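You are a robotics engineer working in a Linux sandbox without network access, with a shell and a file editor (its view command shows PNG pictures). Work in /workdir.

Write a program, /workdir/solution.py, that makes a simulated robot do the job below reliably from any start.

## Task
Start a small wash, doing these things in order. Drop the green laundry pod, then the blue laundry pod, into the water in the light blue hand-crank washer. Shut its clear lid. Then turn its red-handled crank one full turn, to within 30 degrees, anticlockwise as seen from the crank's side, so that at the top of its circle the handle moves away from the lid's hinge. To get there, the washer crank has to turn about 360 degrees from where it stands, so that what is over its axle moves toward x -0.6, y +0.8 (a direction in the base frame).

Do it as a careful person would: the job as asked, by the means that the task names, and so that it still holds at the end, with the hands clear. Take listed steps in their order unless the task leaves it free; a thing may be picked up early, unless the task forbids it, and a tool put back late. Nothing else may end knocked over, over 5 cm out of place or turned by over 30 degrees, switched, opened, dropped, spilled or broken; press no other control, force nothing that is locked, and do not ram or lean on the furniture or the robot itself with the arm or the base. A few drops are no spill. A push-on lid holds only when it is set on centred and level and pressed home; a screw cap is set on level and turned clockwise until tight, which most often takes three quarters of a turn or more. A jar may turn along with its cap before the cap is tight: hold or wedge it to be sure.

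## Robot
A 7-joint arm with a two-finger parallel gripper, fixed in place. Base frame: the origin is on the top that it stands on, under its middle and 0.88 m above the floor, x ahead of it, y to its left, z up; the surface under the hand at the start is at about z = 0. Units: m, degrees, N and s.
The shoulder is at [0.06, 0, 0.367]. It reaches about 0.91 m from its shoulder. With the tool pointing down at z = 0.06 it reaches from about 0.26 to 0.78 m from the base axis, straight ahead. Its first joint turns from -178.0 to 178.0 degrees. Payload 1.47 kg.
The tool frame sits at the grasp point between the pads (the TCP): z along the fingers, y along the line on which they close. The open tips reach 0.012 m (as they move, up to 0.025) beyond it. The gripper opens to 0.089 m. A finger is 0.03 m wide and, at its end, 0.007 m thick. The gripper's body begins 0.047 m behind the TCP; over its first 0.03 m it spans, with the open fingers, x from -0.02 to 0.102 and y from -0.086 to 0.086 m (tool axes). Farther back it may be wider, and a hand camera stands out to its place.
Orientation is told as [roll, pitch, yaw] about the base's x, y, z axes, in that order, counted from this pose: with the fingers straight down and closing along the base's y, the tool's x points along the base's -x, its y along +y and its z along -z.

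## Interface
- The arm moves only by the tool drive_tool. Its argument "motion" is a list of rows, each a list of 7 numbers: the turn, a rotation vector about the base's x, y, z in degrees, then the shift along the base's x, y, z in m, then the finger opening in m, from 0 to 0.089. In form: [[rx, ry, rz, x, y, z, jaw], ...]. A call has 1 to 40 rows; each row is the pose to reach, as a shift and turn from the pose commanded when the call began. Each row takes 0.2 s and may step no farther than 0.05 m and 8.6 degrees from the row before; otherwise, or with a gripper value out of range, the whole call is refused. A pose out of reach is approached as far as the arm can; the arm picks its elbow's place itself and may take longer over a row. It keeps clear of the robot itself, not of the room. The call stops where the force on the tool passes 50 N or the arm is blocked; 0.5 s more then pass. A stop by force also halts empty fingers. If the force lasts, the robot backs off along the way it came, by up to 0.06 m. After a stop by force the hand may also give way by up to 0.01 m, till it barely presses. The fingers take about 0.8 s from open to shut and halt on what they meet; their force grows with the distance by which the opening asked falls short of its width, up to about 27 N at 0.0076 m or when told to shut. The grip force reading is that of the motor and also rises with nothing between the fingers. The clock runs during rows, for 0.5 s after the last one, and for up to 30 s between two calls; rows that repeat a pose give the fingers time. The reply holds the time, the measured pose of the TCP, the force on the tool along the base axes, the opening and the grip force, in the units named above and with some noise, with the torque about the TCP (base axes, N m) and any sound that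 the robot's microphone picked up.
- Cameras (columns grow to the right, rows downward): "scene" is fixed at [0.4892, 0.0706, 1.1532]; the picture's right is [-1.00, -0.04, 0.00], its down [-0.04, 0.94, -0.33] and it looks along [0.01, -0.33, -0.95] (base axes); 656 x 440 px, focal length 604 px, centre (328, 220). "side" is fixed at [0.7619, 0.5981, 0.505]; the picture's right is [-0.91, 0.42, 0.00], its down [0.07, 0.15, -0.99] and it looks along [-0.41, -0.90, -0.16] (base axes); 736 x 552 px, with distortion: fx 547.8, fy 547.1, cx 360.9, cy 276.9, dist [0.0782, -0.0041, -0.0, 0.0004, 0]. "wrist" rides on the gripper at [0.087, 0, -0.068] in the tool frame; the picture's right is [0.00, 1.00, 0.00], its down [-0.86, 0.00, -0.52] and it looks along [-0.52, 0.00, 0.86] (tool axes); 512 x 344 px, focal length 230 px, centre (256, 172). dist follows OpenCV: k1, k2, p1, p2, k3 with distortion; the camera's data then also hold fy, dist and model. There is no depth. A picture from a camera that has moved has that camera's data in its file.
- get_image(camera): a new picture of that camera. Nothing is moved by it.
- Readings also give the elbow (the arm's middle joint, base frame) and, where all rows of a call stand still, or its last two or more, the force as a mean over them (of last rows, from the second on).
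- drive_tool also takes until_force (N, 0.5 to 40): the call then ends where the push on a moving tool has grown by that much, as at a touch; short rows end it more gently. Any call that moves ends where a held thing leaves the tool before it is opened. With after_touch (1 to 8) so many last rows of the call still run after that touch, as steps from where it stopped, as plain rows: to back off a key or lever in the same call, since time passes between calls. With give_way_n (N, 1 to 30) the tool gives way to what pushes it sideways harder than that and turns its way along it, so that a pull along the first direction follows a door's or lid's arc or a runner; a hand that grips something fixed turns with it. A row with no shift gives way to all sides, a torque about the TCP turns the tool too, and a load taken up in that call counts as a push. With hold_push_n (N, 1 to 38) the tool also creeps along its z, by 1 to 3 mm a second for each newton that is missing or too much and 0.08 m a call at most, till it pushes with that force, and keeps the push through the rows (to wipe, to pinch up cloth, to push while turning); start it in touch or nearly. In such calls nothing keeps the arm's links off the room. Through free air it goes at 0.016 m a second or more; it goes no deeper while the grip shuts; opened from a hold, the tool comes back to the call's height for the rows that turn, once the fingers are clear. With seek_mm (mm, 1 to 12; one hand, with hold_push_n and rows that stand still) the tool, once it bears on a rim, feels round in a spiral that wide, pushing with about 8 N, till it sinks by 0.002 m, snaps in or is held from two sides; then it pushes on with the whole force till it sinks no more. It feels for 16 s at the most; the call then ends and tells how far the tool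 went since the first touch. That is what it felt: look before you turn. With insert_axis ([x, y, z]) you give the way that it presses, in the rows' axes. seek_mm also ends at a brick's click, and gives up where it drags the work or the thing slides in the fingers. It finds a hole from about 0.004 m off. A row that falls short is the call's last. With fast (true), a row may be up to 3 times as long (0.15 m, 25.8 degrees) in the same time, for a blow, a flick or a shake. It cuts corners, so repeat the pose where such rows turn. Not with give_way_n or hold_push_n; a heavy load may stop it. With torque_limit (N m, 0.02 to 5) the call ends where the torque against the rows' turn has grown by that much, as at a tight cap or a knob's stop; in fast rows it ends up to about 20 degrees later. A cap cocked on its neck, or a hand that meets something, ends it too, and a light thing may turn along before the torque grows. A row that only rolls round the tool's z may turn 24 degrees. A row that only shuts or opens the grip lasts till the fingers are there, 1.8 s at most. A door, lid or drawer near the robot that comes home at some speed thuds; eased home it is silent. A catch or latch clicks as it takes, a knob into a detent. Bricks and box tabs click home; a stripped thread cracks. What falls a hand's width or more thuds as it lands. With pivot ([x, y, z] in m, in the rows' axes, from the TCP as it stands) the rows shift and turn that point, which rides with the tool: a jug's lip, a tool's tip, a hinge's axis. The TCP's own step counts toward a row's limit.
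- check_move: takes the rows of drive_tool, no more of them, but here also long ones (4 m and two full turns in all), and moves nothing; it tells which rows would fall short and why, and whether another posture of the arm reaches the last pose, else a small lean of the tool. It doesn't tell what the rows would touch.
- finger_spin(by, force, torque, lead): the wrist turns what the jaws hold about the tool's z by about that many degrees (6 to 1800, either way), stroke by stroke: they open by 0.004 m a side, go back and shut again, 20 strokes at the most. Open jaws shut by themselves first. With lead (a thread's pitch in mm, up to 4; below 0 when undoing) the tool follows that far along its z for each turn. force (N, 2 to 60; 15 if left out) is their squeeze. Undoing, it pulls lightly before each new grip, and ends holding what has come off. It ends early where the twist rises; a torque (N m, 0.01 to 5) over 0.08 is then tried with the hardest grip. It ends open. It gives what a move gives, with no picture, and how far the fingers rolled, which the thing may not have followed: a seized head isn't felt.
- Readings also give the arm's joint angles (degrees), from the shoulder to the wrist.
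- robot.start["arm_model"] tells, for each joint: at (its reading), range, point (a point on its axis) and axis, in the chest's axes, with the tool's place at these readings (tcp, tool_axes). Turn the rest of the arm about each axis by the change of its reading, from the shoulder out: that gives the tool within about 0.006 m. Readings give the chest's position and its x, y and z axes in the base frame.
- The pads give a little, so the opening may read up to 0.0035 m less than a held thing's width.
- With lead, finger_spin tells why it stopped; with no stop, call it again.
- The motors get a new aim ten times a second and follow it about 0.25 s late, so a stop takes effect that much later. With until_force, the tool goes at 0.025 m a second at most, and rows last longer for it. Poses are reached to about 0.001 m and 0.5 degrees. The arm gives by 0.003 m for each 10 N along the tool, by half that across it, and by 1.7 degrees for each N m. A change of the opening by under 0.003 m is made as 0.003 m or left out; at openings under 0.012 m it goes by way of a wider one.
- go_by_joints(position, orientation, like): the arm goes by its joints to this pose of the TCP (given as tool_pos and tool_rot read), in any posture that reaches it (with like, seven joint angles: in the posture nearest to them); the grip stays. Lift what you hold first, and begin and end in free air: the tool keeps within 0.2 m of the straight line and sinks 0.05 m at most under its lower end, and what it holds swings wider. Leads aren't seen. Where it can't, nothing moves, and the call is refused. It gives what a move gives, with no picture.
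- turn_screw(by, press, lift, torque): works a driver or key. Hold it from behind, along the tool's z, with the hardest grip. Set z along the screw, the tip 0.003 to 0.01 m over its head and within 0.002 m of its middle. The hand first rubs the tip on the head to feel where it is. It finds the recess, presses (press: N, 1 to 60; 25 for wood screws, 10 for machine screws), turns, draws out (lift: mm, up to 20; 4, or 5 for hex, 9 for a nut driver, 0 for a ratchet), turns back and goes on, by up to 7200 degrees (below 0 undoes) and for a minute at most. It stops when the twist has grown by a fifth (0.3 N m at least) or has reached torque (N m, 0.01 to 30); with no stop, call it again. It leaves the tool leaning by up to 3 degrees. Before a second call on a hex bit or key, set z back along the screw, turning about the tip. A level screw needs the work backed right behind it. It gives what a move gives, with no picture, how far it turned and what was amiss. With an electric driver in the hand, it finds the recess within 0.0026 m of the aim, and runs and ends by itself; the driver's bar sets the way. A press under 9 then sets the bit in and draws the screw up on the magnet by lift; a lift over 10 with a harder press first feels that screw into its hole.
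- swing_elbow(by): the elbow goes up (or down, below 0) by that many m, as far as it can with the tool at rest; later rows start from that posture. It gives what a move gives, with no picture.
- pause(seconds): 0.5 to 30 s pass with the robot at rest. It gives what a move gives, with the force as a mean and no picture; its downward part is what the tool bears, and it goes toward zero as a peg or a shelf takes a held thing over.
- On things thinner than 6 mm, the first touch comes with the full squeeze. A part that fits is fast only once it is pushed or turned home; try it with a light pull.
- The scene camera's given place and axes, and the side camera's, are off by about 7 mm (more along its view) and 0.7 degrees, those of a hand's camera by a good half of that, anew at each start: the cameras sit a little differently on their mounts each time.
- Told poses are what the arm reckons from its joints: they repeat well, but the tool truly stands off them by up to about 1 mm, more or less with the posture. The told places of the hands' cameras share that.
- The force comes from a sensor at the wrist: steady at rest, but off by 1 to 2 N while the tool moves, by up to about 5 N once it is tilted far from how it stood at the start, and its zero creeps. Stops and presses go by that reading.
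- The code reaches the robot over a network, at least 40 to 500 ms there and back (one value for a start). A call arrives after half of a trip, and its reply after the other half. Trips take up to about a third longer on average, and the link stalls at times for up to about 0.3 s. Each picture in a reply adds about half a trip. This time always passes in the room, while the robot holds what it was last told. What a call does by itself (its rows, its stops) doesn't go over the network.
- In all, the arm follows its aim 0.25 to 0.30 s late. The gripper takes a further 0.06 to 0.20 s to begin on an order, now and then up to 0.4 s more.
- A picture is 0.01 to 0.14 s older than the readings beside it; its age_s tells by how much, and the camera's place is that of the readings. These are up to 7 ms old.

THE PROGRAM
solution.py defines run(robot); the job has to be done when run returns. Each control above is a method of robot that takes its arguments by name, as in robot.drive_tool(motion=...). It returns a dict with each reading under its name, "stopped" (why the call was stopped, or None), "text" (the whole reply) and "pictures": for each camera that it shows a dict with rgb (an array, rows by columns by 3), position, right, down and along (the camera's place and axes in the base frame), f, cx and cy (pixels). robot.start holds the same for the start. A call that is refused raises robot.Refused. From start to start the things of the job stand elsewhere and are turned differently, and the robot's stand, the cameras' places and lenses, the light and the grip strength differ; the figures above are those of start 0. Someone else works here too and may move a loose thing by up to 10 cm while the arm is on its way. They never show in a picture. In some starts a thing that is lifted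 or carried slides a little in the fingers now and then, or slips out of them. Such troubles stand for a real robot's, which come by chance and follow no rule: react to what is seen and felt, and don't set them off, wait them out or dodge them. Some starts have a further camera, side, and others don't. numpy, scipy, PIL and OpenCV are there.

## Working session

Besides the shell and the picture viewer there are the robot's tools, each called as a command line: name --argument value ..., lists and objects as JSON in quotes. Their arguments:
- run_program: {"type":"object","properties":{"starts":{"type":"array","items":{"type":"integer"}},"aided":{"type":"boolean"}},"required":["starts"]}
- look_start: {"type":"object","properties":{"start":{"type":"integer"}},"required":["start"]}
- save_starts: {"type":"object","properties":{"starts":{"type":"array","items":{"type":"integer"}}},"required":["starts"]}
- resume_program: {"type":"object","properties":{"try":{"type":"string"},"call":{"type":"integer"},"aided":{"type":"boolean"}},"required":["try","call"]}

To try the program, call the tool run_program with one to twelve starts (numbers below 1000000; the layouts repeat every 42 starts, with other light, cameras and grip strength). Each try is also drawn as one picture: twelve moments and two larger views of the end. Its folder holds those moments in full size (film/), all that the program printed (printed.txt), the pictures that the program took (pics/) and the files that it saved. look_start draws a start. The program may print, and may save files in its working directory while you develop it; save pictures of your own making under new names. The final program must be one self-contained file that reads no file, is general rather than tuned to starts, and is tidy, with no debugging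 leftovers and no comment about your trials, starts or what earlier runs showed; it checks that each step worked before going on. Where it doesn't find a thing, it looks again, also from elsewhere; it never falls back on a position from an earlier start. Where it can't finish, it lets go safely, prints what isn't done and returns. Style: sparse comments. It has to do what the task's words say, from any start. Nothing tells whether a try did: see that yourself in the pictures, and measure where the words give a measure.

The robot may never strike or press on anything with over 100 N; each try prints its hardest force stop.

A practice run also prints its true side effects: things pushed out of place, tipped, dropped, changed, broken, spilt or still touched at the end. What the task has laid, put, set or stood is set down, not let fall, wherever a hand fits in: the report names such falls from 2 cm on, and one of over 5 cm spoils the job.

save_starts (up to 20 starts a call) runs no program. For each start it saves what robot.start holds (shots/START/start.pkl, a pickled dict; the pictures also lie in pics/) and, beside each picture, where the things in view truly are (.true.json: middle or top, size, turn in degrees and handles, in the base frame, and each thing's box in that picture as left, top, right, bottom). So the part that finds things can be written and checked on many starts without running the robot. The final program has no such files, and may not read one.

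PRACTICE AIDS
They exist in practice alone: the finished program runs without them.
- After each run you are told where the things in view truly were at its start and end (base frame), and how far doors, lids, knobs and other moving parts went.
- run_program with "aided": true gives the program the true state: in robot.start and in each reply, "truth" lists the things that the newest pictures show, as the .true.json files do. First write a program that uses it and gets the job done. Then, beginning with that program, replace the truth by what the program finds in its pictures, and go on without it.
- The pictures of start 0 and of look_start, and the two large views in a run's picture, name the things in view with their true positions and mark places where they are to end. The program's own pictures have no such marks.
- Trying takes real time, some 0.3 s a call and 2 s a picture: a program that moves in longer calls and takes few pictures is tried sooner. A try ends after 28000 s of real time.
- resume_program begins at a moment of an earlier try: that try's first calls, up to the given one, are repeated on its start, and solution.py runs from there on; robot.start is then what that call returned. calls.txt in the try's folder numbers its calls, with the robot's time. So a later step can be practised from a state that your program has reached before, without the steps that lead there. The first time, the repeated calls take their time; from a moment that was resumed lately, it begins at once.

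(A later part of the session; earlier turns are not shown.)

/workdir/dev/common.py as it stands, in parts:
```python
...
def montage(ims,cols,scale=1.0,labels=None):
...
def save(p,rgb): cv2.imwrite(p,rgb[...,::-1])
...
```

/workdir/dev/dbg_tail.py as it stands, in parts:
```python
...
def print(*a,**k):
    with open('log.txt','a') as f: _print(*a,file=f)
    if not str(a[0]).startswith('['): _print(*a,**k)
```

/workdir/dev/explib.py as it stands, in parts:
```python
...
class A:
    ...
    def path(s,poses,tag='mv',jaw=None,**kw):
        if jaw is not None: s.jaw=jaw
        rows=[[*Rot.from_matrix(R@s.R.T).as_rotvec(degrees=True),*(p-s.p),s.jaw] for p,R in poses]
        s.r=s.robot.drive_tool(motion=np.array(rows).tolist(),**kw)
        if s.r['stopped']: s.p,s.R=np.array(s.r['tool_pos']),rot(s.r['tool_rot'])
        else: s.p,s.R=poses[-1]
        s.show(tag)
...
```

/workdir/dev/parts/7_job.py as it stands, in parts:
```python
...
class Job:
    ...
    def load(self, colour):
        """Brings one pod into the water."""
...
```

```bash
cd /workdir; ls runs/012_start0; cat runs/012_start0/log.txt
```

```text
calls.txt
film
film.png
log.txt
pics
printed.txt
solution.py
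[   0   2] room 2 0.99 (-0.3750 -0.5206 1.0)
[  12   2] reach Look 1.30 [30,0,-30,112,-26,73,98] 
[  12   3]   fit 1 (0.5496 -0.1591 216.4) c 0.1 [72 18  0] [1. 1. 0.] True 
[  21   3] reach Look 1.29 [13,-24,-24,131,-22,56,-24] 
[  21   4]   fit 1 (0.5546 -0.1622 216.3) c -0.2 [54 18  0] [0.95 1.   0.  ] True 
[  21   4]   fit 2 (0.5531 -0.1589 216.3) c -0.1 [126  36   0] [0.98 1.   0.  ] True [-2.6  0.1 -0.9 -0.1 -0.2 -0. ]
[  21   8] room 4 0.78 (-0.3796 -0.5073 0.5)
[  21   8]   pods green [('(0.3262 -0.1615 1.0)', 1.0, True)]
[  21   8]   pods green [('(0.3368 -0.1415 2.0)', 0.94, True)]
[  21   8]   pods green [('(0.3377 -0.1447 0.0)', 0.98, True)]
[  21   8]   pods green [('(0.3349 -0.1439 0.0)', 0.99, True)]
[  21   8]   pods blue [('(0.2204 -0.2176 -38.0)', 1.0, True)]
[  21   8]   pods blue [('(0.2321 -0.1980 -35.0)', 1.0, True)]
[  21   8]   pods blue [('(0.2330 -0.2007 -36.0)', 0.99, True)]
[  21   8]   pods blue [('(0.2286 -0.2004 -36.0)', 0.91, True)]
[  35   9] reach Look 1.72 [-17,-6,-5,157,-19,34,145] 
[  35   9]   pods green [('(0.3357 -0.1435 -4.0)', 1.0, True)]
[  39  10]    go None [2,3,-9,167,-7,24,94] dev 10 self 2.23
[  40  10] reach Pick 1.32 [-18,-1,-9,163,-8,17,76] 
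[  41  10]   pods green [('(0.3365 -0.1427 0.0)', 0.8, True)]
[  45  10]   pods green [('(0.3332 -0.1428 0.0)', 0.95, True)]
[  50  10]   grip 0.0313 9.6 F [0.0, -0.3, 0.6] crank -0
[  62  11] reach Drop 1.36 [-1,0,-13,127,-10,38,-97] 
[  62  12]   fit 1 (0.5536 -0.1582 216.9) c 0.4 [47 18  0] [0.85 1.   0.  ] True 
[  73  12]   tub green [-0.068  0.006  0.105]
Done: drop in the green pod
[  84  12] reach Look 1.70 [-35,-3,7,158,-33,42,122] 
[  84  12]   pods blue [('(0.2306 -0.1993 -39.0)', 1.0, True)]
[  91  13]    go None [2,-2,-31,163,-48,34,-39] dev 8 room 1.90
[  91  13] reach Pick 1.00 [-7,-1,-23,163,-47,34,-39] 
[  92  13]   pods blue [('(0.2307 -0.2007 -36.0)', 0.9, True)]
[  96  13]   pods blue [('(0.2347 -0.1987 -34.0)', 0.77, True)]
[ 100  13]   grip 0.0313 9.8 F [0.3, -0.6, 4.6] crank -0
[ 109  14]    go None [34,3,-46,120,-12,52,-92] dev 11 self 2.23
[ 109  14] reach Drop 1.50 [24,2,-35,120,-13,52,-91] 
[ 109  15]   fit 1 (0.5535 -0.1581 216.9) c 0.3 [52 18  0] [0.87 1.   0.  ] True 
[ 120  15]   tub blue [-0.048 -0.026  0.105]
Done: drop in the blue pod
[ 128  15] reach Look 1.72 [-4,-16,-9,129,-20,54,51] 
[ 128  15]   fit 1 (0.5530 -0.1592 216.3) c -0.2 [64 18  0] [1. 1. 0.] True 
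[ 134  16] reach Look 1.43 [-26,-14,6,121,-4,64,-74] 
[ 134  16]   fit 1 (0.5529 -0.1582 215.7) c -1.6 [48 11  0] [0.98 1.   0.  ] True 
[ 134  17]   fit 2 (0.5526 -0.1589 216.1) c -0.6 [113  29   0] [1. 1. 0.] True [-2.5  0.5 -0.7 -0.1 -0.2 -0. ]
[ 152  25] reach PushLid 0.64 [-14,44,7,37,-28,98,-153] 
[ 158  25]    ! None ['heard: click'] F [0.0, -0.6, -0.3] pos [0.6088, -0.1394, 0.4095]
[ 168  26] reach PushLid 1.90 [-12,24,4,85,0,89,-151] 
[ 173  26]    ! stopped in row 3: the force on the tool changed by as much as was asked; the commanded pose now lies on the row's line, as far along as the tool got [] F [-0.2, -0.4, 0.8] pos [0.5619, -0.0688, 0.2493]
Done: shut the lid
[ 179  26] reach Look 1.29 [-19,17,6,82,-9,93,-156] 
[ 179  27]   fit 1 (0.5532 -0.1581 216.6) c -0.2 [61 18  0] [0.95 1.   0.  ] True 
[ 188  27] reach Look 1.72 [-11,6,3,100,-20,78,86] 
[ 188  27]   fit 1 (0.5527 -0.1580 216.6) c 0.3 [55 18  0] [0.9 1.  0. ] True 
[ 188  28]   fit 2 (0.5529 -0.1582 216.6) c 0.1 [117  36   0] [0.94 1.   0.  ] True [-2.7  0.3 -0.7 -0.1 -0.2 -0. ]
[ 209  37] reach TurnCrank 0.87 [9,-13,-14,157,-85,62,-144] 0-180
[ 216  37]   grip 0.0236 16.3 F [0.2, -0.4, 0.1] crank 0
[ 224  37]   grip 0.0236 16.1 F [-0.9, 0.2, 3.1] crank 30
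[ 233  37]   grip 0.0236 16.2 F [-0.4, -0.4, 0.1] crank 60
[ 241  37]   grip 0.0236 16.2 F [-0.3, 0.1, 0.0] crank 90
[ 249  37]   grip 0.0236 15.9 F [0.0, -0.6, -0.3] crank 120
[ 258  37]   grip 0.0231 16.2 F [-1.7, 2.3, 0.4] crank 150
[ 275  37] reach Look 1.66 [26,-24,-32,132,-35,59,62] 
[ 275  37]   fit 1 (0.5527 -0.1581 216.9) c 178.6 [64 13  0] [0.94 0.93 0.  ] True 
[ 282  38] reach Look 1.72 [9,16,-24,88,-7,86,150] 
[ 282  38]   fit 1 (0.5528 -0.1583 216.9) c 179.4 [56 15  0] [0.9  0.94 0.  ] True 
[ 282  39]   fit 2 (0.5527 -0.1583 216.8) c 179.2 [119  29   0] [0.91 0.91 0.  ] True [-2.6  0.1 -0.4 -0.  -0.2 -0. ]
[ 300  47] reach TurnCrank 0.97 [6,45,-63,110,50,78,65] 179-269
[ 308  47]   grip 0.0231 16.2 F [-0.3, -0.4, 0.2] crank 179
[ 316  47]   grip 0.0228 16.3 F [-0.1, 0.0, 1.0] crank 209
[ 324  47]   grip 0.0231 15.7 F [-0.1, -0.4, 0.4] crank 239
[ 342  48] reach Look 1.72 [32,-12,-38,119,-26,67,76] 
[ 342  48]   fit 1 (0.5528 -0.1587 216.3) c 271.1 [63 18  0] [0.94 1.   0.  ] True 
[ 348  49] reach Look 1.32 [30,-21,-40,127,-24,60,-58] 
[ 348  49]   fit 1 (0.5531 -0.1584 215.7) c 272.8 [55 18  0] [0.93 1.   0.  ] True 
[ 348  50]   fit 2 (0.5529 -0.1586 216.4) c 270.0 [118  36   0] [0.94 1.   0.  ] True [-2.6  0.3 -0.4 -0.1 -0.2 -0. ]
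[ 365  54] reach TurnCrank 0.72 [-10,61,-49,59,24,103,87] 270-360
[ 372  55]   grip 0.0236 16.0 F [0.8, -3.0, 0.2] crank 270
[ 380  55]   grip 0.0236 16.0 F [3.1, -0.9, 0.3] crank 300
[ 388  55]   grip 0.0236 16.3 F [0.2, -0.5, 0.2] crank 330
[ 401  55] reach Look 1.72 [38,-7,-39,118,-31,70,100] 
[ 401  55]   fit 1 (0.5526 -0.1581 216.3) c 359.3 [61 18  0] [0.92 1.   0.  ] True 
[ 406  56] reach Look 1.38 [24,-6,-36,114,-14,67,-31] 
[ 406  56]   fit 1 (0.5532 -0.1584 216.5) c 359.9 [50 12  0] [0.96 0.67 0.  ] True 
[ 406  57]   fit 2 (0.5529 -0.1581 216.4) c 359.5 [111  30   0] [0.94 0.83 0.  ] True [-2.8  0.3 -0.2 -0.1 -0.2 -0. ]
Done: turn the crank
```

View /workdir/runs/012_start0/film.png

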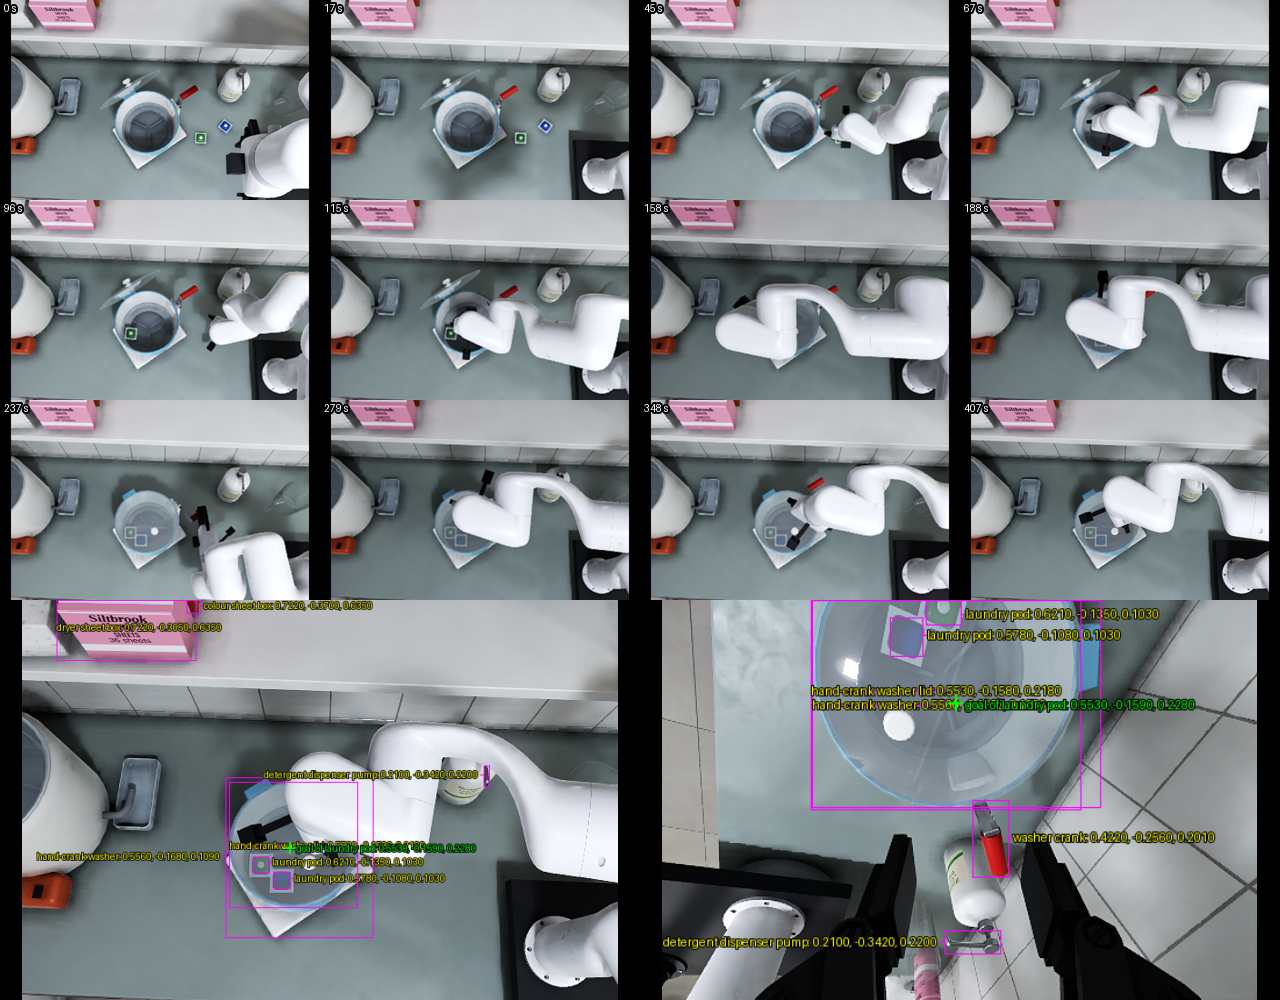

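run_program --starts '[127,128,129,130,131,133]'

```text
start 127: the program ran to its end; ended at 320 s after 169 calls; force stops 0; side effects: none; picture: runs/013_start127/film.png
truly, at the start (base frame, m): laundry pod middle [0.217, -0.027, 0.009], turned 61.0 degrees; hand-crank washer middle [0.665, -0.023, 0.109], turned 150.0 degrees; laundry pod middle [0.367, -0.144, 0.009], turned 82.0 degrees; hand-crank washer lid middle [0.627, -0.094, 0.333], turned to 74.7 degrees (shut 0.0, open 100.0); washer crank middle [0.531, 0.066, 0.201], turned to -0.0 degrees (shut 0.0, open 360.0)
truly, at the end (base frame, m): laundry pod middle [0.74, -0.025, 0.103], turned 134.0 degrees; hand-crank washer middle [0.665, -0.022, 0.109], turned 150.0 degrees; laundry pod middle [0.638, -0.002, 0.102], turned 110.0 degrees; hand-crank washer lid middle [0.672, -0.015, 0.218], turned to -0.0 degrees (shut 0.0, open 100.0); washer crank middle [0.531, 0.065, 0.201], turned to 357.7 degrees (shut 0.0, open 360.0); dryer sheet box middle [0.722, -0.305, 0.635], turned -179.0 degrees; colour sheet box middle [0.722, -0.37, 0.635], turned -178.0 degrees; salt block middle [0.864, -0.313, 0.62], turned -177.0 degrees
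truly, parts that move: hand-crank washer lid turns from 0 (shut) to 100 (open) degrees: 74.7 at the start, -0 to 74.7 on the way, -0 at the end; washer crank turns from 0 (shut) to 360 (open) degrees: -0 at the start, -0 to 357.7 on the way, 357.7 at the end; detergent dispenser pump slides from 0 (shut) to 14 (open) mm: -0 at the start, -0 to -0 on the way, -0 at the end; top centre laundry drawer slides from 0 (shut) to 420 (open) mm: 0 at the start, 0 to 0 on the way, 0 at the end; right laundry drawer slides from 0 (shut) to 420 (open) mm: 0 at the start, 0 to 0 on the way, 0 at the end; spin dryer power switch turns from 0 (shut) to 12 (open) degrees: -0 at the start, -0 to -0 on the way, -0 at the end
Done: drop in the green pod
Done: drop in the blue pod
Done: shut the lid
Done: turn the crank

start 128: the program ran to its end; ended at 326 s after 160 calls; force stops 0; side effects: none; picture: runs/013_start128/film.png
truly, at the start (base frame, m): laundry pod middle [0.332, -0.124, 0.009], turned -66.0 degrees; hand-crank washer middle [0.678, -0.096, 0.109], turned 111.0 degrees; laundry pod middle [0.22, -0.157, 0.009], turned 121.0 degrees; hand-crank washer lid middle [0.604, -0.127, 0.333], turned to 74.7 degrees (shut 0.0, open 100.0); washer crank middle [0.63, 0.057, 0.201], turned to -0.0 degrees (shut 0.0, open 360.0); floor cleaner bottle middle [0.09, -0.309, 0.709], turned 172.0 degrees; floor cleaner bottle middle [0.091, -0.382, 0.709], turned 175.0 degrees; drain cleaner bottle middle [-0.004, -0.309, 0.699], turned 179.0 degrees; drain cleaner bottle cap middle [-0.004, -0.309, 0.802], turned 179.0 degrees
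truly, at the end (base frame, m): laundry pod middle [0.757, -0.091, 0.103], turned -30.0 degrees; hand-crank washer middle [0.678, -0.096, 0.109], turned 111.0 degrees; laundry pod middle [0.699, -0.127, 0.103], turned -65.0 degrees; hand-crank washer lid middle [0.689, -0.095, 0.218], turned to -0.0 degrees (shut 0.0, open 100.0); washer crank middle [0.63, 0.058, 0.201], turned to 359.0 degrees (shut 0.0, open 360.0); dryer sheet box middle [0.722, -0.305, 0.635], turned -179.0 degrees; salt block middle [0.864, -0.313, 0.62], turned -177.0 degrees; colour sheet box middle [0.722, -0.37, 0.635], turned -178.0 degrees
truly, parts that move: hand-crank washer lid turns from 0 (shut) to 100 (open) degrees: 74.7 at the start, -0 to 74.7 on the way, -0 at the end; washer crank turns from 0 (shut) to 360 (open) degrees: -0 at the start, -0 to 359 on the way, 359 at the end; detergent dispenser pump slides from 0 (shut) to 14 (open) mm: -0 at the start, -0 to -0 on the way, -0 at the end; top centre laundry drawer slides from 0 (shut) to 420 (open) mm: 0 at the start, 0 to 0 on the way, 0 at the end; right laundry drawer slides from 0 (shut) to 420 (open) mm: 0 at the start, 0 to 0 on the way, 0 at the end; spin dryer power switch turns from 0 (shut) to 12 (open) degrees: -0 at the start, -0 to -0 on the way, -0 at the end; spin dryer lid turns from 0 (shut) to 100 (open) degrees: -0 at the start, -0 to -0 on the way, -0 at the end; spin dryer drum turns from 0 (shut) to 360 (open) degrees: -0 at the start, -0 to -0 on the way, -0 at the end
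Done: drop in the green pod
Done: drop in the blue pod
Done: shut the lid
Done: turn the crank

start 129: the program ran to its end; ended at 209 s after 110 calls; force stops 0; side effects: none; picture: runs/013_start129/film.png
truly, at the start (base frame, m): laundry pod middle [0.282, 0.029, 0.009], turned 172.0 degrees; hand-crank washer middle [0.58, -0.231, 0.109], turned 145.0 degrees; laundry pod middle [0.219, -0.059, 0.009], turned -133.0 degrees; hand-crank washer lid middle [0.536, -0.299, 0.333], turned to 74.7 degrees (shut 0.0, open 100.0); washer crank middle [0.453, -0.132, 0.201], turned to -0.0 degrees (shut 0.0, open 360.0)
truly, at the end (base frame, m): laundry pod middle [0.576, -0.232, 0.102], turned 128.0 degrees; hand-crank washer middle [0.58, -0.231, 0.109], turned 145.0 degrees; laundry pod middle [0.579, -0.153, 0.103], turned 15.0 degrees; hand-crank washer lid middle [0.536, -0.299, 0.333], turned to 74.6 degrees (shut 0.0, open 100.0); washer crank middle [0.453, -0.132, 0.201], turned to 0.0 degrees (shut 0.0, open 360.0); scouring sponge middle [-0.2, 0.0, 0.014]; delicates wash bottle cap middle [-0.21, -0.399, 0.212], turned 180.0 degrees; laundry jug middle [-0.01, -0.299, 0.073], turned 20.0 degrees; delicates wash bottle middle [-0.21, -0.399, 0.109], turned -180.0 degrees; soap box middle [-0.289, -0.304, 0.619], turned 175.0 degrees
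truly, parts that move: hand-crank washer lid turns from 0 (shut) to 100 (open) degrees: 74.7 at the start, 74.6 to 74.7 on the way, 74.6 at the end; washer crank turns from 0 (shut) to 360 (open) degrees: -0 at the start, -0 to -0 on the way, 0 at the end; detergent dispenser pump slides from 0 (shut) to 14 (open) mm: -0 at the start, -0 to -0 on the way, -0 at the end; top centre laundry drawer slides from 0 (shut) to 420 (open) mm: 0 at the start, 0 to 0 on the way, 0 at the end; spin dryer lid turns from 0 (shut) to 100 (open) degrees: -0 at the start, -0 to -0 on the way, -0 at the end; spin dryer power switch turns from 0 (shut) to 12 (open) degrees: -0 at the start, -0 to -0 on the way, -0 at the end; spin dryer drum turns from 0 (shut) to 360 (open) degrees: -0 at the start, -0 to -0 on the way, -0 at the end; tap spout turns from 0 (shut) to 60 (open) degrees: 0 at the start, 0 to 0 on the way, 0 at the end
Done: drop in the green pod
Stopped: the blue pod was not found. Not done: drop in the blue pod, shut the lid, turn the crank

start 130: the program ran to its end; ended at 312 s after 165 calls; force stops 0; side effects: none; picture: runs/013_start130/film.png
truly, at the start (base frame, m): laundry pod middle [0.426, -0.126, 0.009], turned -65.0 degrees; hand-crank washer middle [0.696, -0.039, 0.109], turned 118.0 degrees; laundry pod middle [0.273, 0.037, 0.009], turned 105.0 degrees; hand-crank washer lid middle [0.626, -0.079, 0.333], turned to 74.7 degrees (shut 0.0, open 100.0); washer crank middle [0.628, 0.107, 0.201], turned to -0.0 degrees (shut 0.0, open 360.0); floor cleaner bottle middle [0.09, -0.259, 0.709], turned 172.0 degrees; floor cleaner bottle middle [0.091, -0.332, 0.709], turned 175.0 degrees; floor cleaner bottle cap middle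 [0.09, -0.259, 0.822], turned 172.0 degrees; drain cleaner bottle middle [-0.004, -0.259, 0.699], turned 179.0 degrees
truly, at the end (base frame, m): laundry pod middle [0.745, 0.018, 0.102], turned -180.0 degrees; hand-crank washer middle [0.696, -0.039, 0.109], turned 118.0 degrees; laundry pod middle [0.645, -0.074, 0.103], turned -176.0 degrees; hand-crank washer lid middle [0.706, -0.036, 0.218], turned to -0.0 degrees (shut 0.0, open 100.0); washer crank middle [0.627, 0.106, 0.201], turned to 358.3 degrees (shut 0.0, open 360.0); dryer sheet box middle [0.722, -0.255, 0.635], turned -179.0 degrees; salt block middle [0.864, -0.263, 0.62], turned -177.0 degrees
truly, parts that move: hand-crank washer lid turns from 0 (shut) to 100 (open) degrees: 74.7 at the start, -0 to 74.7 on the way, -0 at the end; washer crank turns from 0 (shut) to 360 (open) degrees: -0 at the start, -0 to 358.3 on the way, 358.3 at the end; top centre laundry drawer slides from 0 (shut) to 420 (open) mm: 0 at the start, 0 to 0 on the way, 0 at the end; detergent dispenser pump slides from 0 (shut) to 14 (open) mm: -0 at the start, -0 to -0 on the way, -0 at the end; spin dryer power switch turns from 0 (shut) to 12 (open) degrees: -0 at the start, -0 to -0 on the way, -0 at the end; spin dryer lid turns from 0 (shut) to 100 (open) degrees: -0 at the start, -0 to -0 on the way, -0 at the end; right laundry drawer slides from 0 (shut) to 420 (open) mm: 0 at the start, 0 to 0 on the way, 0 at the end; spin dryer drum turns from 0 (shut) to 360 (open) degrees: -0 at the start, -0 to -0 on the way, -0 at the end
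Done: drop in the green pod
Done: drop in the blue pod
Done: shut the lid
Done: turn the crank

start 131: the program ran to its end; ended at 417 s after 209 calls; force stops 0; side effects: none; picture: runs/013_start131/film.png
truly, at the start (base frame, m): laundry pod middle [0.215, 0.044, 0.009], turned -152.0 degrees; hand-crank washer middle [0.661, 0.006, 0.109], turned -84.0 degrees; laundry pod middle [0.275, -0.212, 0.009], turned 101.0 degrees; hand-crank washer lid middle [0.74, 0.017, 0.333], turned to 74.7 degrees (shut 0.0, open 100.0); washer crank middle [0.668, -0.155, 0.201], turned to -0.0 degrees (shut 0.0, open 360.0); floor cleaner bottle middle [0.09, -0.309, 0.709], turned 172.0 degrees; floor cleaner bottle middle [0.091, -0.382, 0.709], turned 175.0 degrees; drain cleaner bottle middle [-0.004, -0.309, 0.699], turned 179.0 degrees; drain cleaner bottle middle [-0.004, -0.38, 0.699], turned -178.0 degrees; dryer sheet box middle [0.722, -0.305, 0.635], turned -179.0 degrees; detergent dispenser pump middle [0.21, -0.342, 0.22], slid to -0.0 (shut 0.0, open 0.014); bulb box middle [0.431, -0.32, 0.995], turned -173.0 degrees; colour sheet box middle [0.722, -0.37, 0.635], turned -178.0 degrees; toilet cleaner bottle middle [-0.092, -0.375, 0.692], turned -180.0 degrees
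truly, at the end (base frame, m): laundry pod middle [0.601, -0.039, 0.102], turned 177.0 degrees; hand-crank washer middle [0.661, 0.005, 0.109], turned -84.0 degrees; laundry pod middle [0.696, -0.048, 0.103], turned -14.0 degrees; hand-crank washer lid middle [0.65, 0.007, 0.218], turned to -0.0 degrees (shut 0.0, open 100.0); washer crank middle [0.671, -0.155, 0.201], turned to 356.9 degrees (shut 0.0, open 360.0); dryer sheet box middle [0.722, -0.305, 0.635], turned -179.0 degrees; colour sheet box middle [0.722, -0.37, 0.635], turned -178.0 degrees; salt block middle [0.864, -0.313, 0.62], turned -177.0 degrees
truly, parts that move: hand-crank washer lid turns from 0 (shut) to 100 (open) degrees: 74.7 at the start, -0 to 74.7 on the way, -0 at the end; washer crank turns from 0 (shut) to 360 (open) degrees: -0 at the start, -0.5 to 356.9 on the way, 356.9 at the end; detergent dispenser pump slides from 0 (shut) to 14 (open) mm: -0 at the start, -0 to -0 on the way, -0 at the end; top centre laundry drawer slides from 0 (shut) to 420 (open) mm: 0 at the start, 0 to 0 on the way, 0 at the end; right laundry drawer slides from 0 (shut) to 420 (open) mm: 0 at the start, 0 to 0 on the way, 0 at the end; spin dryer power switch turns from 0 (shut) to 12 (open) degrees: -0 at the start, -0 to -0 on the way, -0 at the end; spin dryer lid turns from 0 (shut) to 100 (open) degrees: -0 at the start, -0 to -0 on the way, -0 at the end; spin dryer drum turns from 0 (shut) to 360 (open) degrees: -0 at the start, -0 to -0 on the way, -0 at the end
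Done: drop in the green pod
Done: drop in the blue pod
Done: shut the lid
Done: turn the crank

start 133: the program ran to its end; ended at 319 s after 179 calls; force stops 0; side effects: none; picture: runs/013_start133/film.png
truly, at the start (base frame, m): laundry pod middle [0.279, -0.112, 0.009], turned 75.0 degrees; hand-crank washer middle [0.652, -0.068, 0.109], turned 74.0 degrees; laundry pod middle [0.374, 0.123, 0.009], turned -98.0 degrees; hand-crank washer lid middle [0.574, -0.048, 0.333], turned to 74.7 degrees (shut 0.0, open 100.0); washer crank middle [0.706, 0.083, 0.201], turned to -0.0 degrees (shut 0.0, open 360.0); floor cleaner bottle middle [0.04, -0.259, 0.709], turned 172.0 degrees; dryer sheet box middle [0.672, -0.255, 0.635], turned -179.0 degrees; floor cleaner bottle middle [0.041, -0.332, 0.709], turned 175.0 degrees; floor cleaner bottle cap middle [0.04, -0.259, 0.822], turned 172.0 degrees
truly, at the end (base frame, m): laundry pod middle [0.702, -0.091, 0.103], turned -5.0 degrees; hand-crank washer middle [0.651, -0.068, 0.109], turned 74.0 degrees; laundry pod middle [0.701, -0.016, 0.103], turned -135.0 degrees; hand-crank washer lid middle [0.66, -0.073, 0.218], turned to -0.0 degrees (shut 0.0, open 100.0); washer crank middle [0.705, 0.084, 0.201], turned to 359.7 degrees (shut 0.0, open 360.0); dryer sheet box middle [0.672, -0.255, 0.635], turned -179.0 degrees; salt block middle [0.814, -0.263, 0.62], turned -177.0 degrees; colour sheet box middle [0.672, -0.32, 0.635], turned -178.0 degrees; dryer sheet box middle [0.809, -0.339, 0.635], turned -176.0 degrees; spin dryer lid middle [1.06, -0.189, 0.281], turned to -0.0 degrees (shut 0.0, open 100.0)
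truly, parts that move: hand-crank washer lid turns from 0 (shut) to 100 (open) degrees: 74.7 at the start, -0 to 74.7 on the way, -0 at the end; washer crank turns from 0 (shut) to 360 (open) degrees: -0 at the start, -0.1 to 359.7 on the way, 359.7 at the end; top centre laundry drawer slides from 0 (shut) to 420 (open) mm: 0 at the start, 0 to 0 on the way, 0 at the end; detergent dispenser pump slides from 0 (shut) to 14 (open) mm: -0 at the start, -0 to -0 on the way, -0 at the end; right laundry drawer slides from 0 (shut) to 420 (open) mm: 0 at the start, 0 to 0 on the way, 0 at the end; middle centre laundry drawer slides from 0 (shut) to 420 (open) mm: 0 at the start, 0 to 0 on the way, 0 at the end; spin dryer lid turns from 0 (shut) to 100 (open) degrees: -0 at the start, -0 to -0 on the way, -0 at the end; spin dryer power switch turns from 0 (shut) to 12 (open) degrees: -0 at the start, -0 to -0 on the way, -0 at the end
Done: drop in the green pod
Done: drop in the blue pod
Done: shut the lid
Done: turn the crank
```

```bash
cd /workdir; grep -v "fit 1" runs/013_start129/log.txt | sed -n 12,45p; ls runs/013_start129/pics | grep png | tr '\n' ' '
cat > dev/mont.py <<'E'
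import sys;sys.path.insert(0,'/workdir/dev')
from common import *
d=sys.argv[1];fs=sorted(glob.glob(f'/workdir/runs/{d}/pics/*_wrist.png'))
a,b=int(sys.argv[2]),int(sys.argv[3]);fs=fs[a:b]
sc=float(sys.argv[4]) if len(sys.argv)>4 else 0.8
save('/tmp/m.png',montage([cv2.imread(f)[...,::-1].copy() for f in fs],3,sc,[os.path.basename(f)[:3] for f in fs]))
E
python dev/mont.py 013_start129 5 14
```

```text
[  16   7]   pods blue [('(0.2167 -0.0565 -42.0)', 0.98, True)]
[  16   7]   pods blue [('(0.2183 -0.0598 -43.0)', 0.99, True)]
[  28   7]    go None [43,0,-27,137,-16,55,87] dev 9 self 2.23
[  30   7]    go None [53,-1,-25,151,-15,48,148] dev 14 self 2.23
[  30   7] reach Look 1.72 [39,-1,-10,151,-15,48,148] 
[  30   8]   pods green [('(0.2821 0.0288 -9.0)', 1.0, True)]
[  36   8] reach Pick 1.66 [28,-3,-23,161,1,36,13] 
[  38   8]   pods green [('(0.2811 0.0304 -9.0)', 0.99, True)]
[  42   8]   pods green [('(0.2209 0.0438 -8.0)', 0.79, True)]
[  51   9] reach Look 1.51 [14,-11,-33,163,11,49,-154] 
[  51   9]   pods green [('(0.2290 0.0406 -8.0)', 1.0, True)]
[  58   9]    go None [33,0,-26,160,6,45,6] dev 9 self 2.23
[  58   9] reach Pick 1.65 [24,0,-17,160,6,45,6] 
[  59  10]   pods green [('(0.2300 0.0414 -8.0)', 0.91, True)]
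[  63  10]   pods green [('(0.2213 0.0427 -5.0)', 0.83, True)]
[  69  10]   grip 0.0315 9.8 F [-0.4, 0.3, 0.8] crank 2
[  78  10] reach Drop 1.35 [26,20,-42,102,-10,61,62] 
[  90  11]   tub green [0.008 0.002 0.105]
Done: drop in the green pod
[  98  11] reach Look 1.72 [39,-7,-32,159,-17,53,146] 
[  98  12]   pods blue [('(0.2186 -0.0602 -45.0)', 1.0, True)]
[ 104  12]    go None [9,0,-38,160,9,45,7] dev 10 room 1.65
[ 104  12] reach Pick 1.63 [18,1,-48,160,9,45,6] 
[ 105  12]   pods blue [('(0.2187 -0.0575 -44.0)', 0.88, True)]
[ 109  12]   pods blue [('(0.2212 -0.0575 47.0)', 0.71, True)]
[ 114  12]   grip 0.0315 11.0 F [0.0, 0.2, 1.7] crank 2
[ 119  13]    go None [17,3,-30,164,26,38,6] dev 8 self 2.23
[ 121  13]    go None [15,6,-12,168,43,30,5] dev 8 self 2.23
[ 123  13]    go None [19,-1,-23,144,17,36,-36] dev 14 self 2.23
[ 126  13]    go None [23,-9,-33,120,-9,42,-78] dev 11 room 1.87
[ 127  13] reach Drop 1.44 [23,4,-35,118,-19,47,-115] 
[ 139  14]   tub blue None
[ 148  14] reach Look 1.40 [25,4,-37,114,-20,55,80] 
[ 148  14]   tub blue None
000_scene.png 000_side.png 000_wrist.png 005_wrist.png 010_wrist.png 017_wrist.png 022_wrist.png 025_wrist.png 031_wrist.png 036_wrist.png 039_wrist.png 048_wrist.png 055_wrist.png 061_wrist.png 066_wrist.png 069_wrist.png 080_wrist.png 086_wrist.png 092_wrist.png 095_scene.png 098_wrist.png 101_wrist.png 104_wrist.png 106_wrist.png 113_wrist.png 117_wrist.png 121_wrist.png 128_wrist.png 130_wrist.png 136_wrist.png 
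```

View /tmp/m.png

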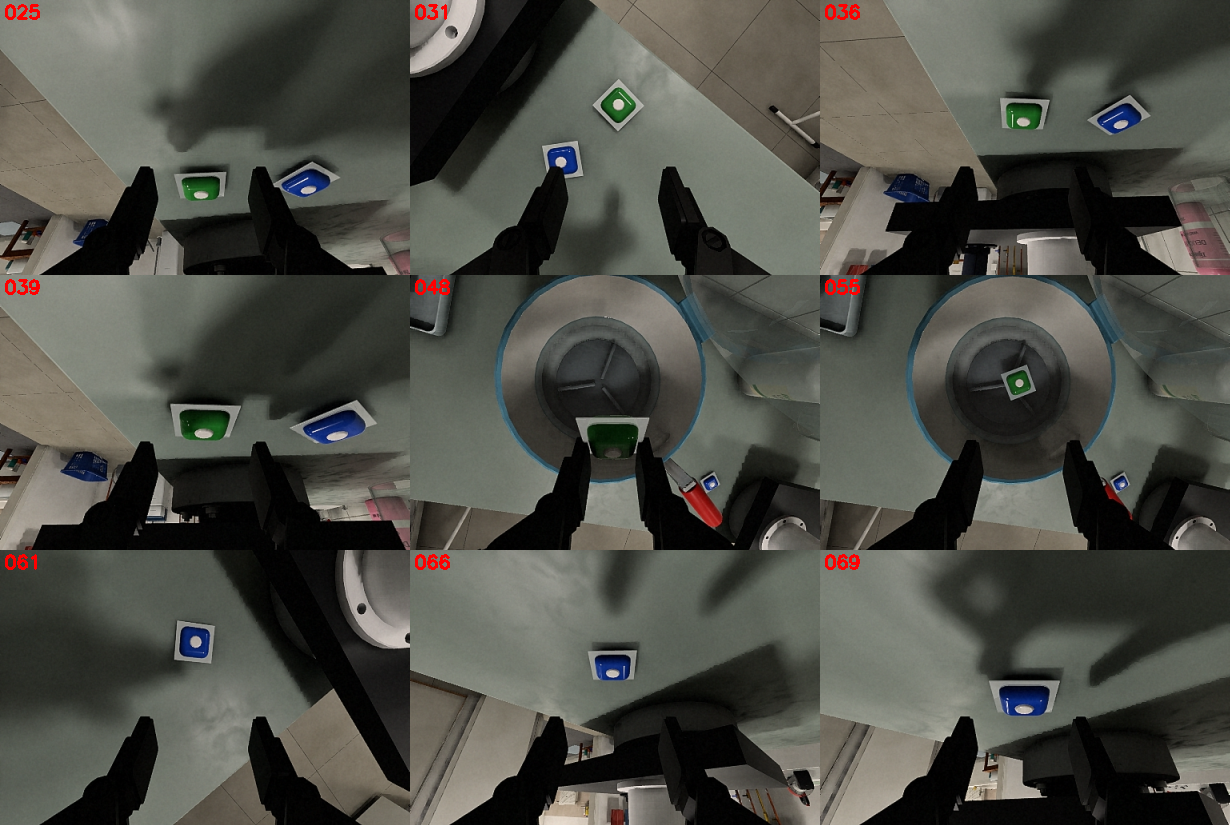

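```bash
cd /workdir; python dev/mont.py 013_start129 14 17 0.85
```

```text
(no output)
```

View /tmp/m.png

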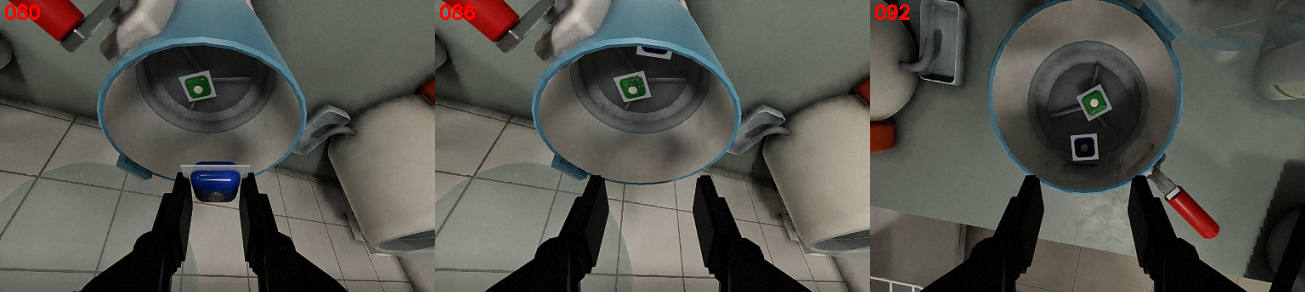

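```bash
cd /workdir/dev; cat > rv.py <<'E'
from feas import *
def runview(run,n,cam='wrist',jaw=.062):
    f=f'/workdir/runs/{run}/pics/{n:03d}_{cam}'
    j=json.load(open(f+'.json'));j['rgb']=cv2.imread(f+'.png')[...,::-1].copy();return j
E
python - <<'E'
from rv import *
j=runview('013_start129',92);print({k:v for k,v in j.items() if k!='rgb'})
im=j['rgb'];print(im[166:182:3,244:262:3].reshape(-1,3).mean(0), im[170,240:266])
a=runview('013_start129',80)['rgb'][170:250,200:310];b=runview('013_start129',69)['rgb'][145:225,200:310];c=im[130:210,200:310];d=runview('013_start129',48)['rgb'][165:245,200:310]
save('/tmp/m.png',montage([np.clip(x*1.6,0,255).astype(np.uint8) for x in(a,b,c,d)],2,5))
E
```

```text
{'position': [0.5702, -0.214, 0.4424], 'right': [-0.9836, -0.1759, -0.0418], 'down': [-0.1805, 0.9683, 0.1723], 'along': [0.0102, 0.177, -0.9842], 'f': 229.5, 'cx': 256.0, 'cy': 172.0, 'age_s': 0.031}
[ 6.63888889  7.41666667 14.13888889] [[ 54  58  64]
 [  0   2  12]
 [  0   3  15]
 [  3   5  19]
 [  3   2  18]
 [  6   6  20]
 [  5   7  17]
 [  0   1  11]
 [  0   0   6]
 [ 20  19  24]
 [ 37  35  38]
 [ 44  42  41]
 [ 53  52  53]
 [ 58  58  58]
 [ 42  43  46]
 [  0   0   7]
 [  0   0  12]
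 [  2   4  18]
 [  4   6  19]
 [  4   4  18]
 [  4   6  18]
 [  0   4  12]
 [  0   0   8]
 [ 13  16  19]
 [127 130 131]
 [125 128 126]]
```

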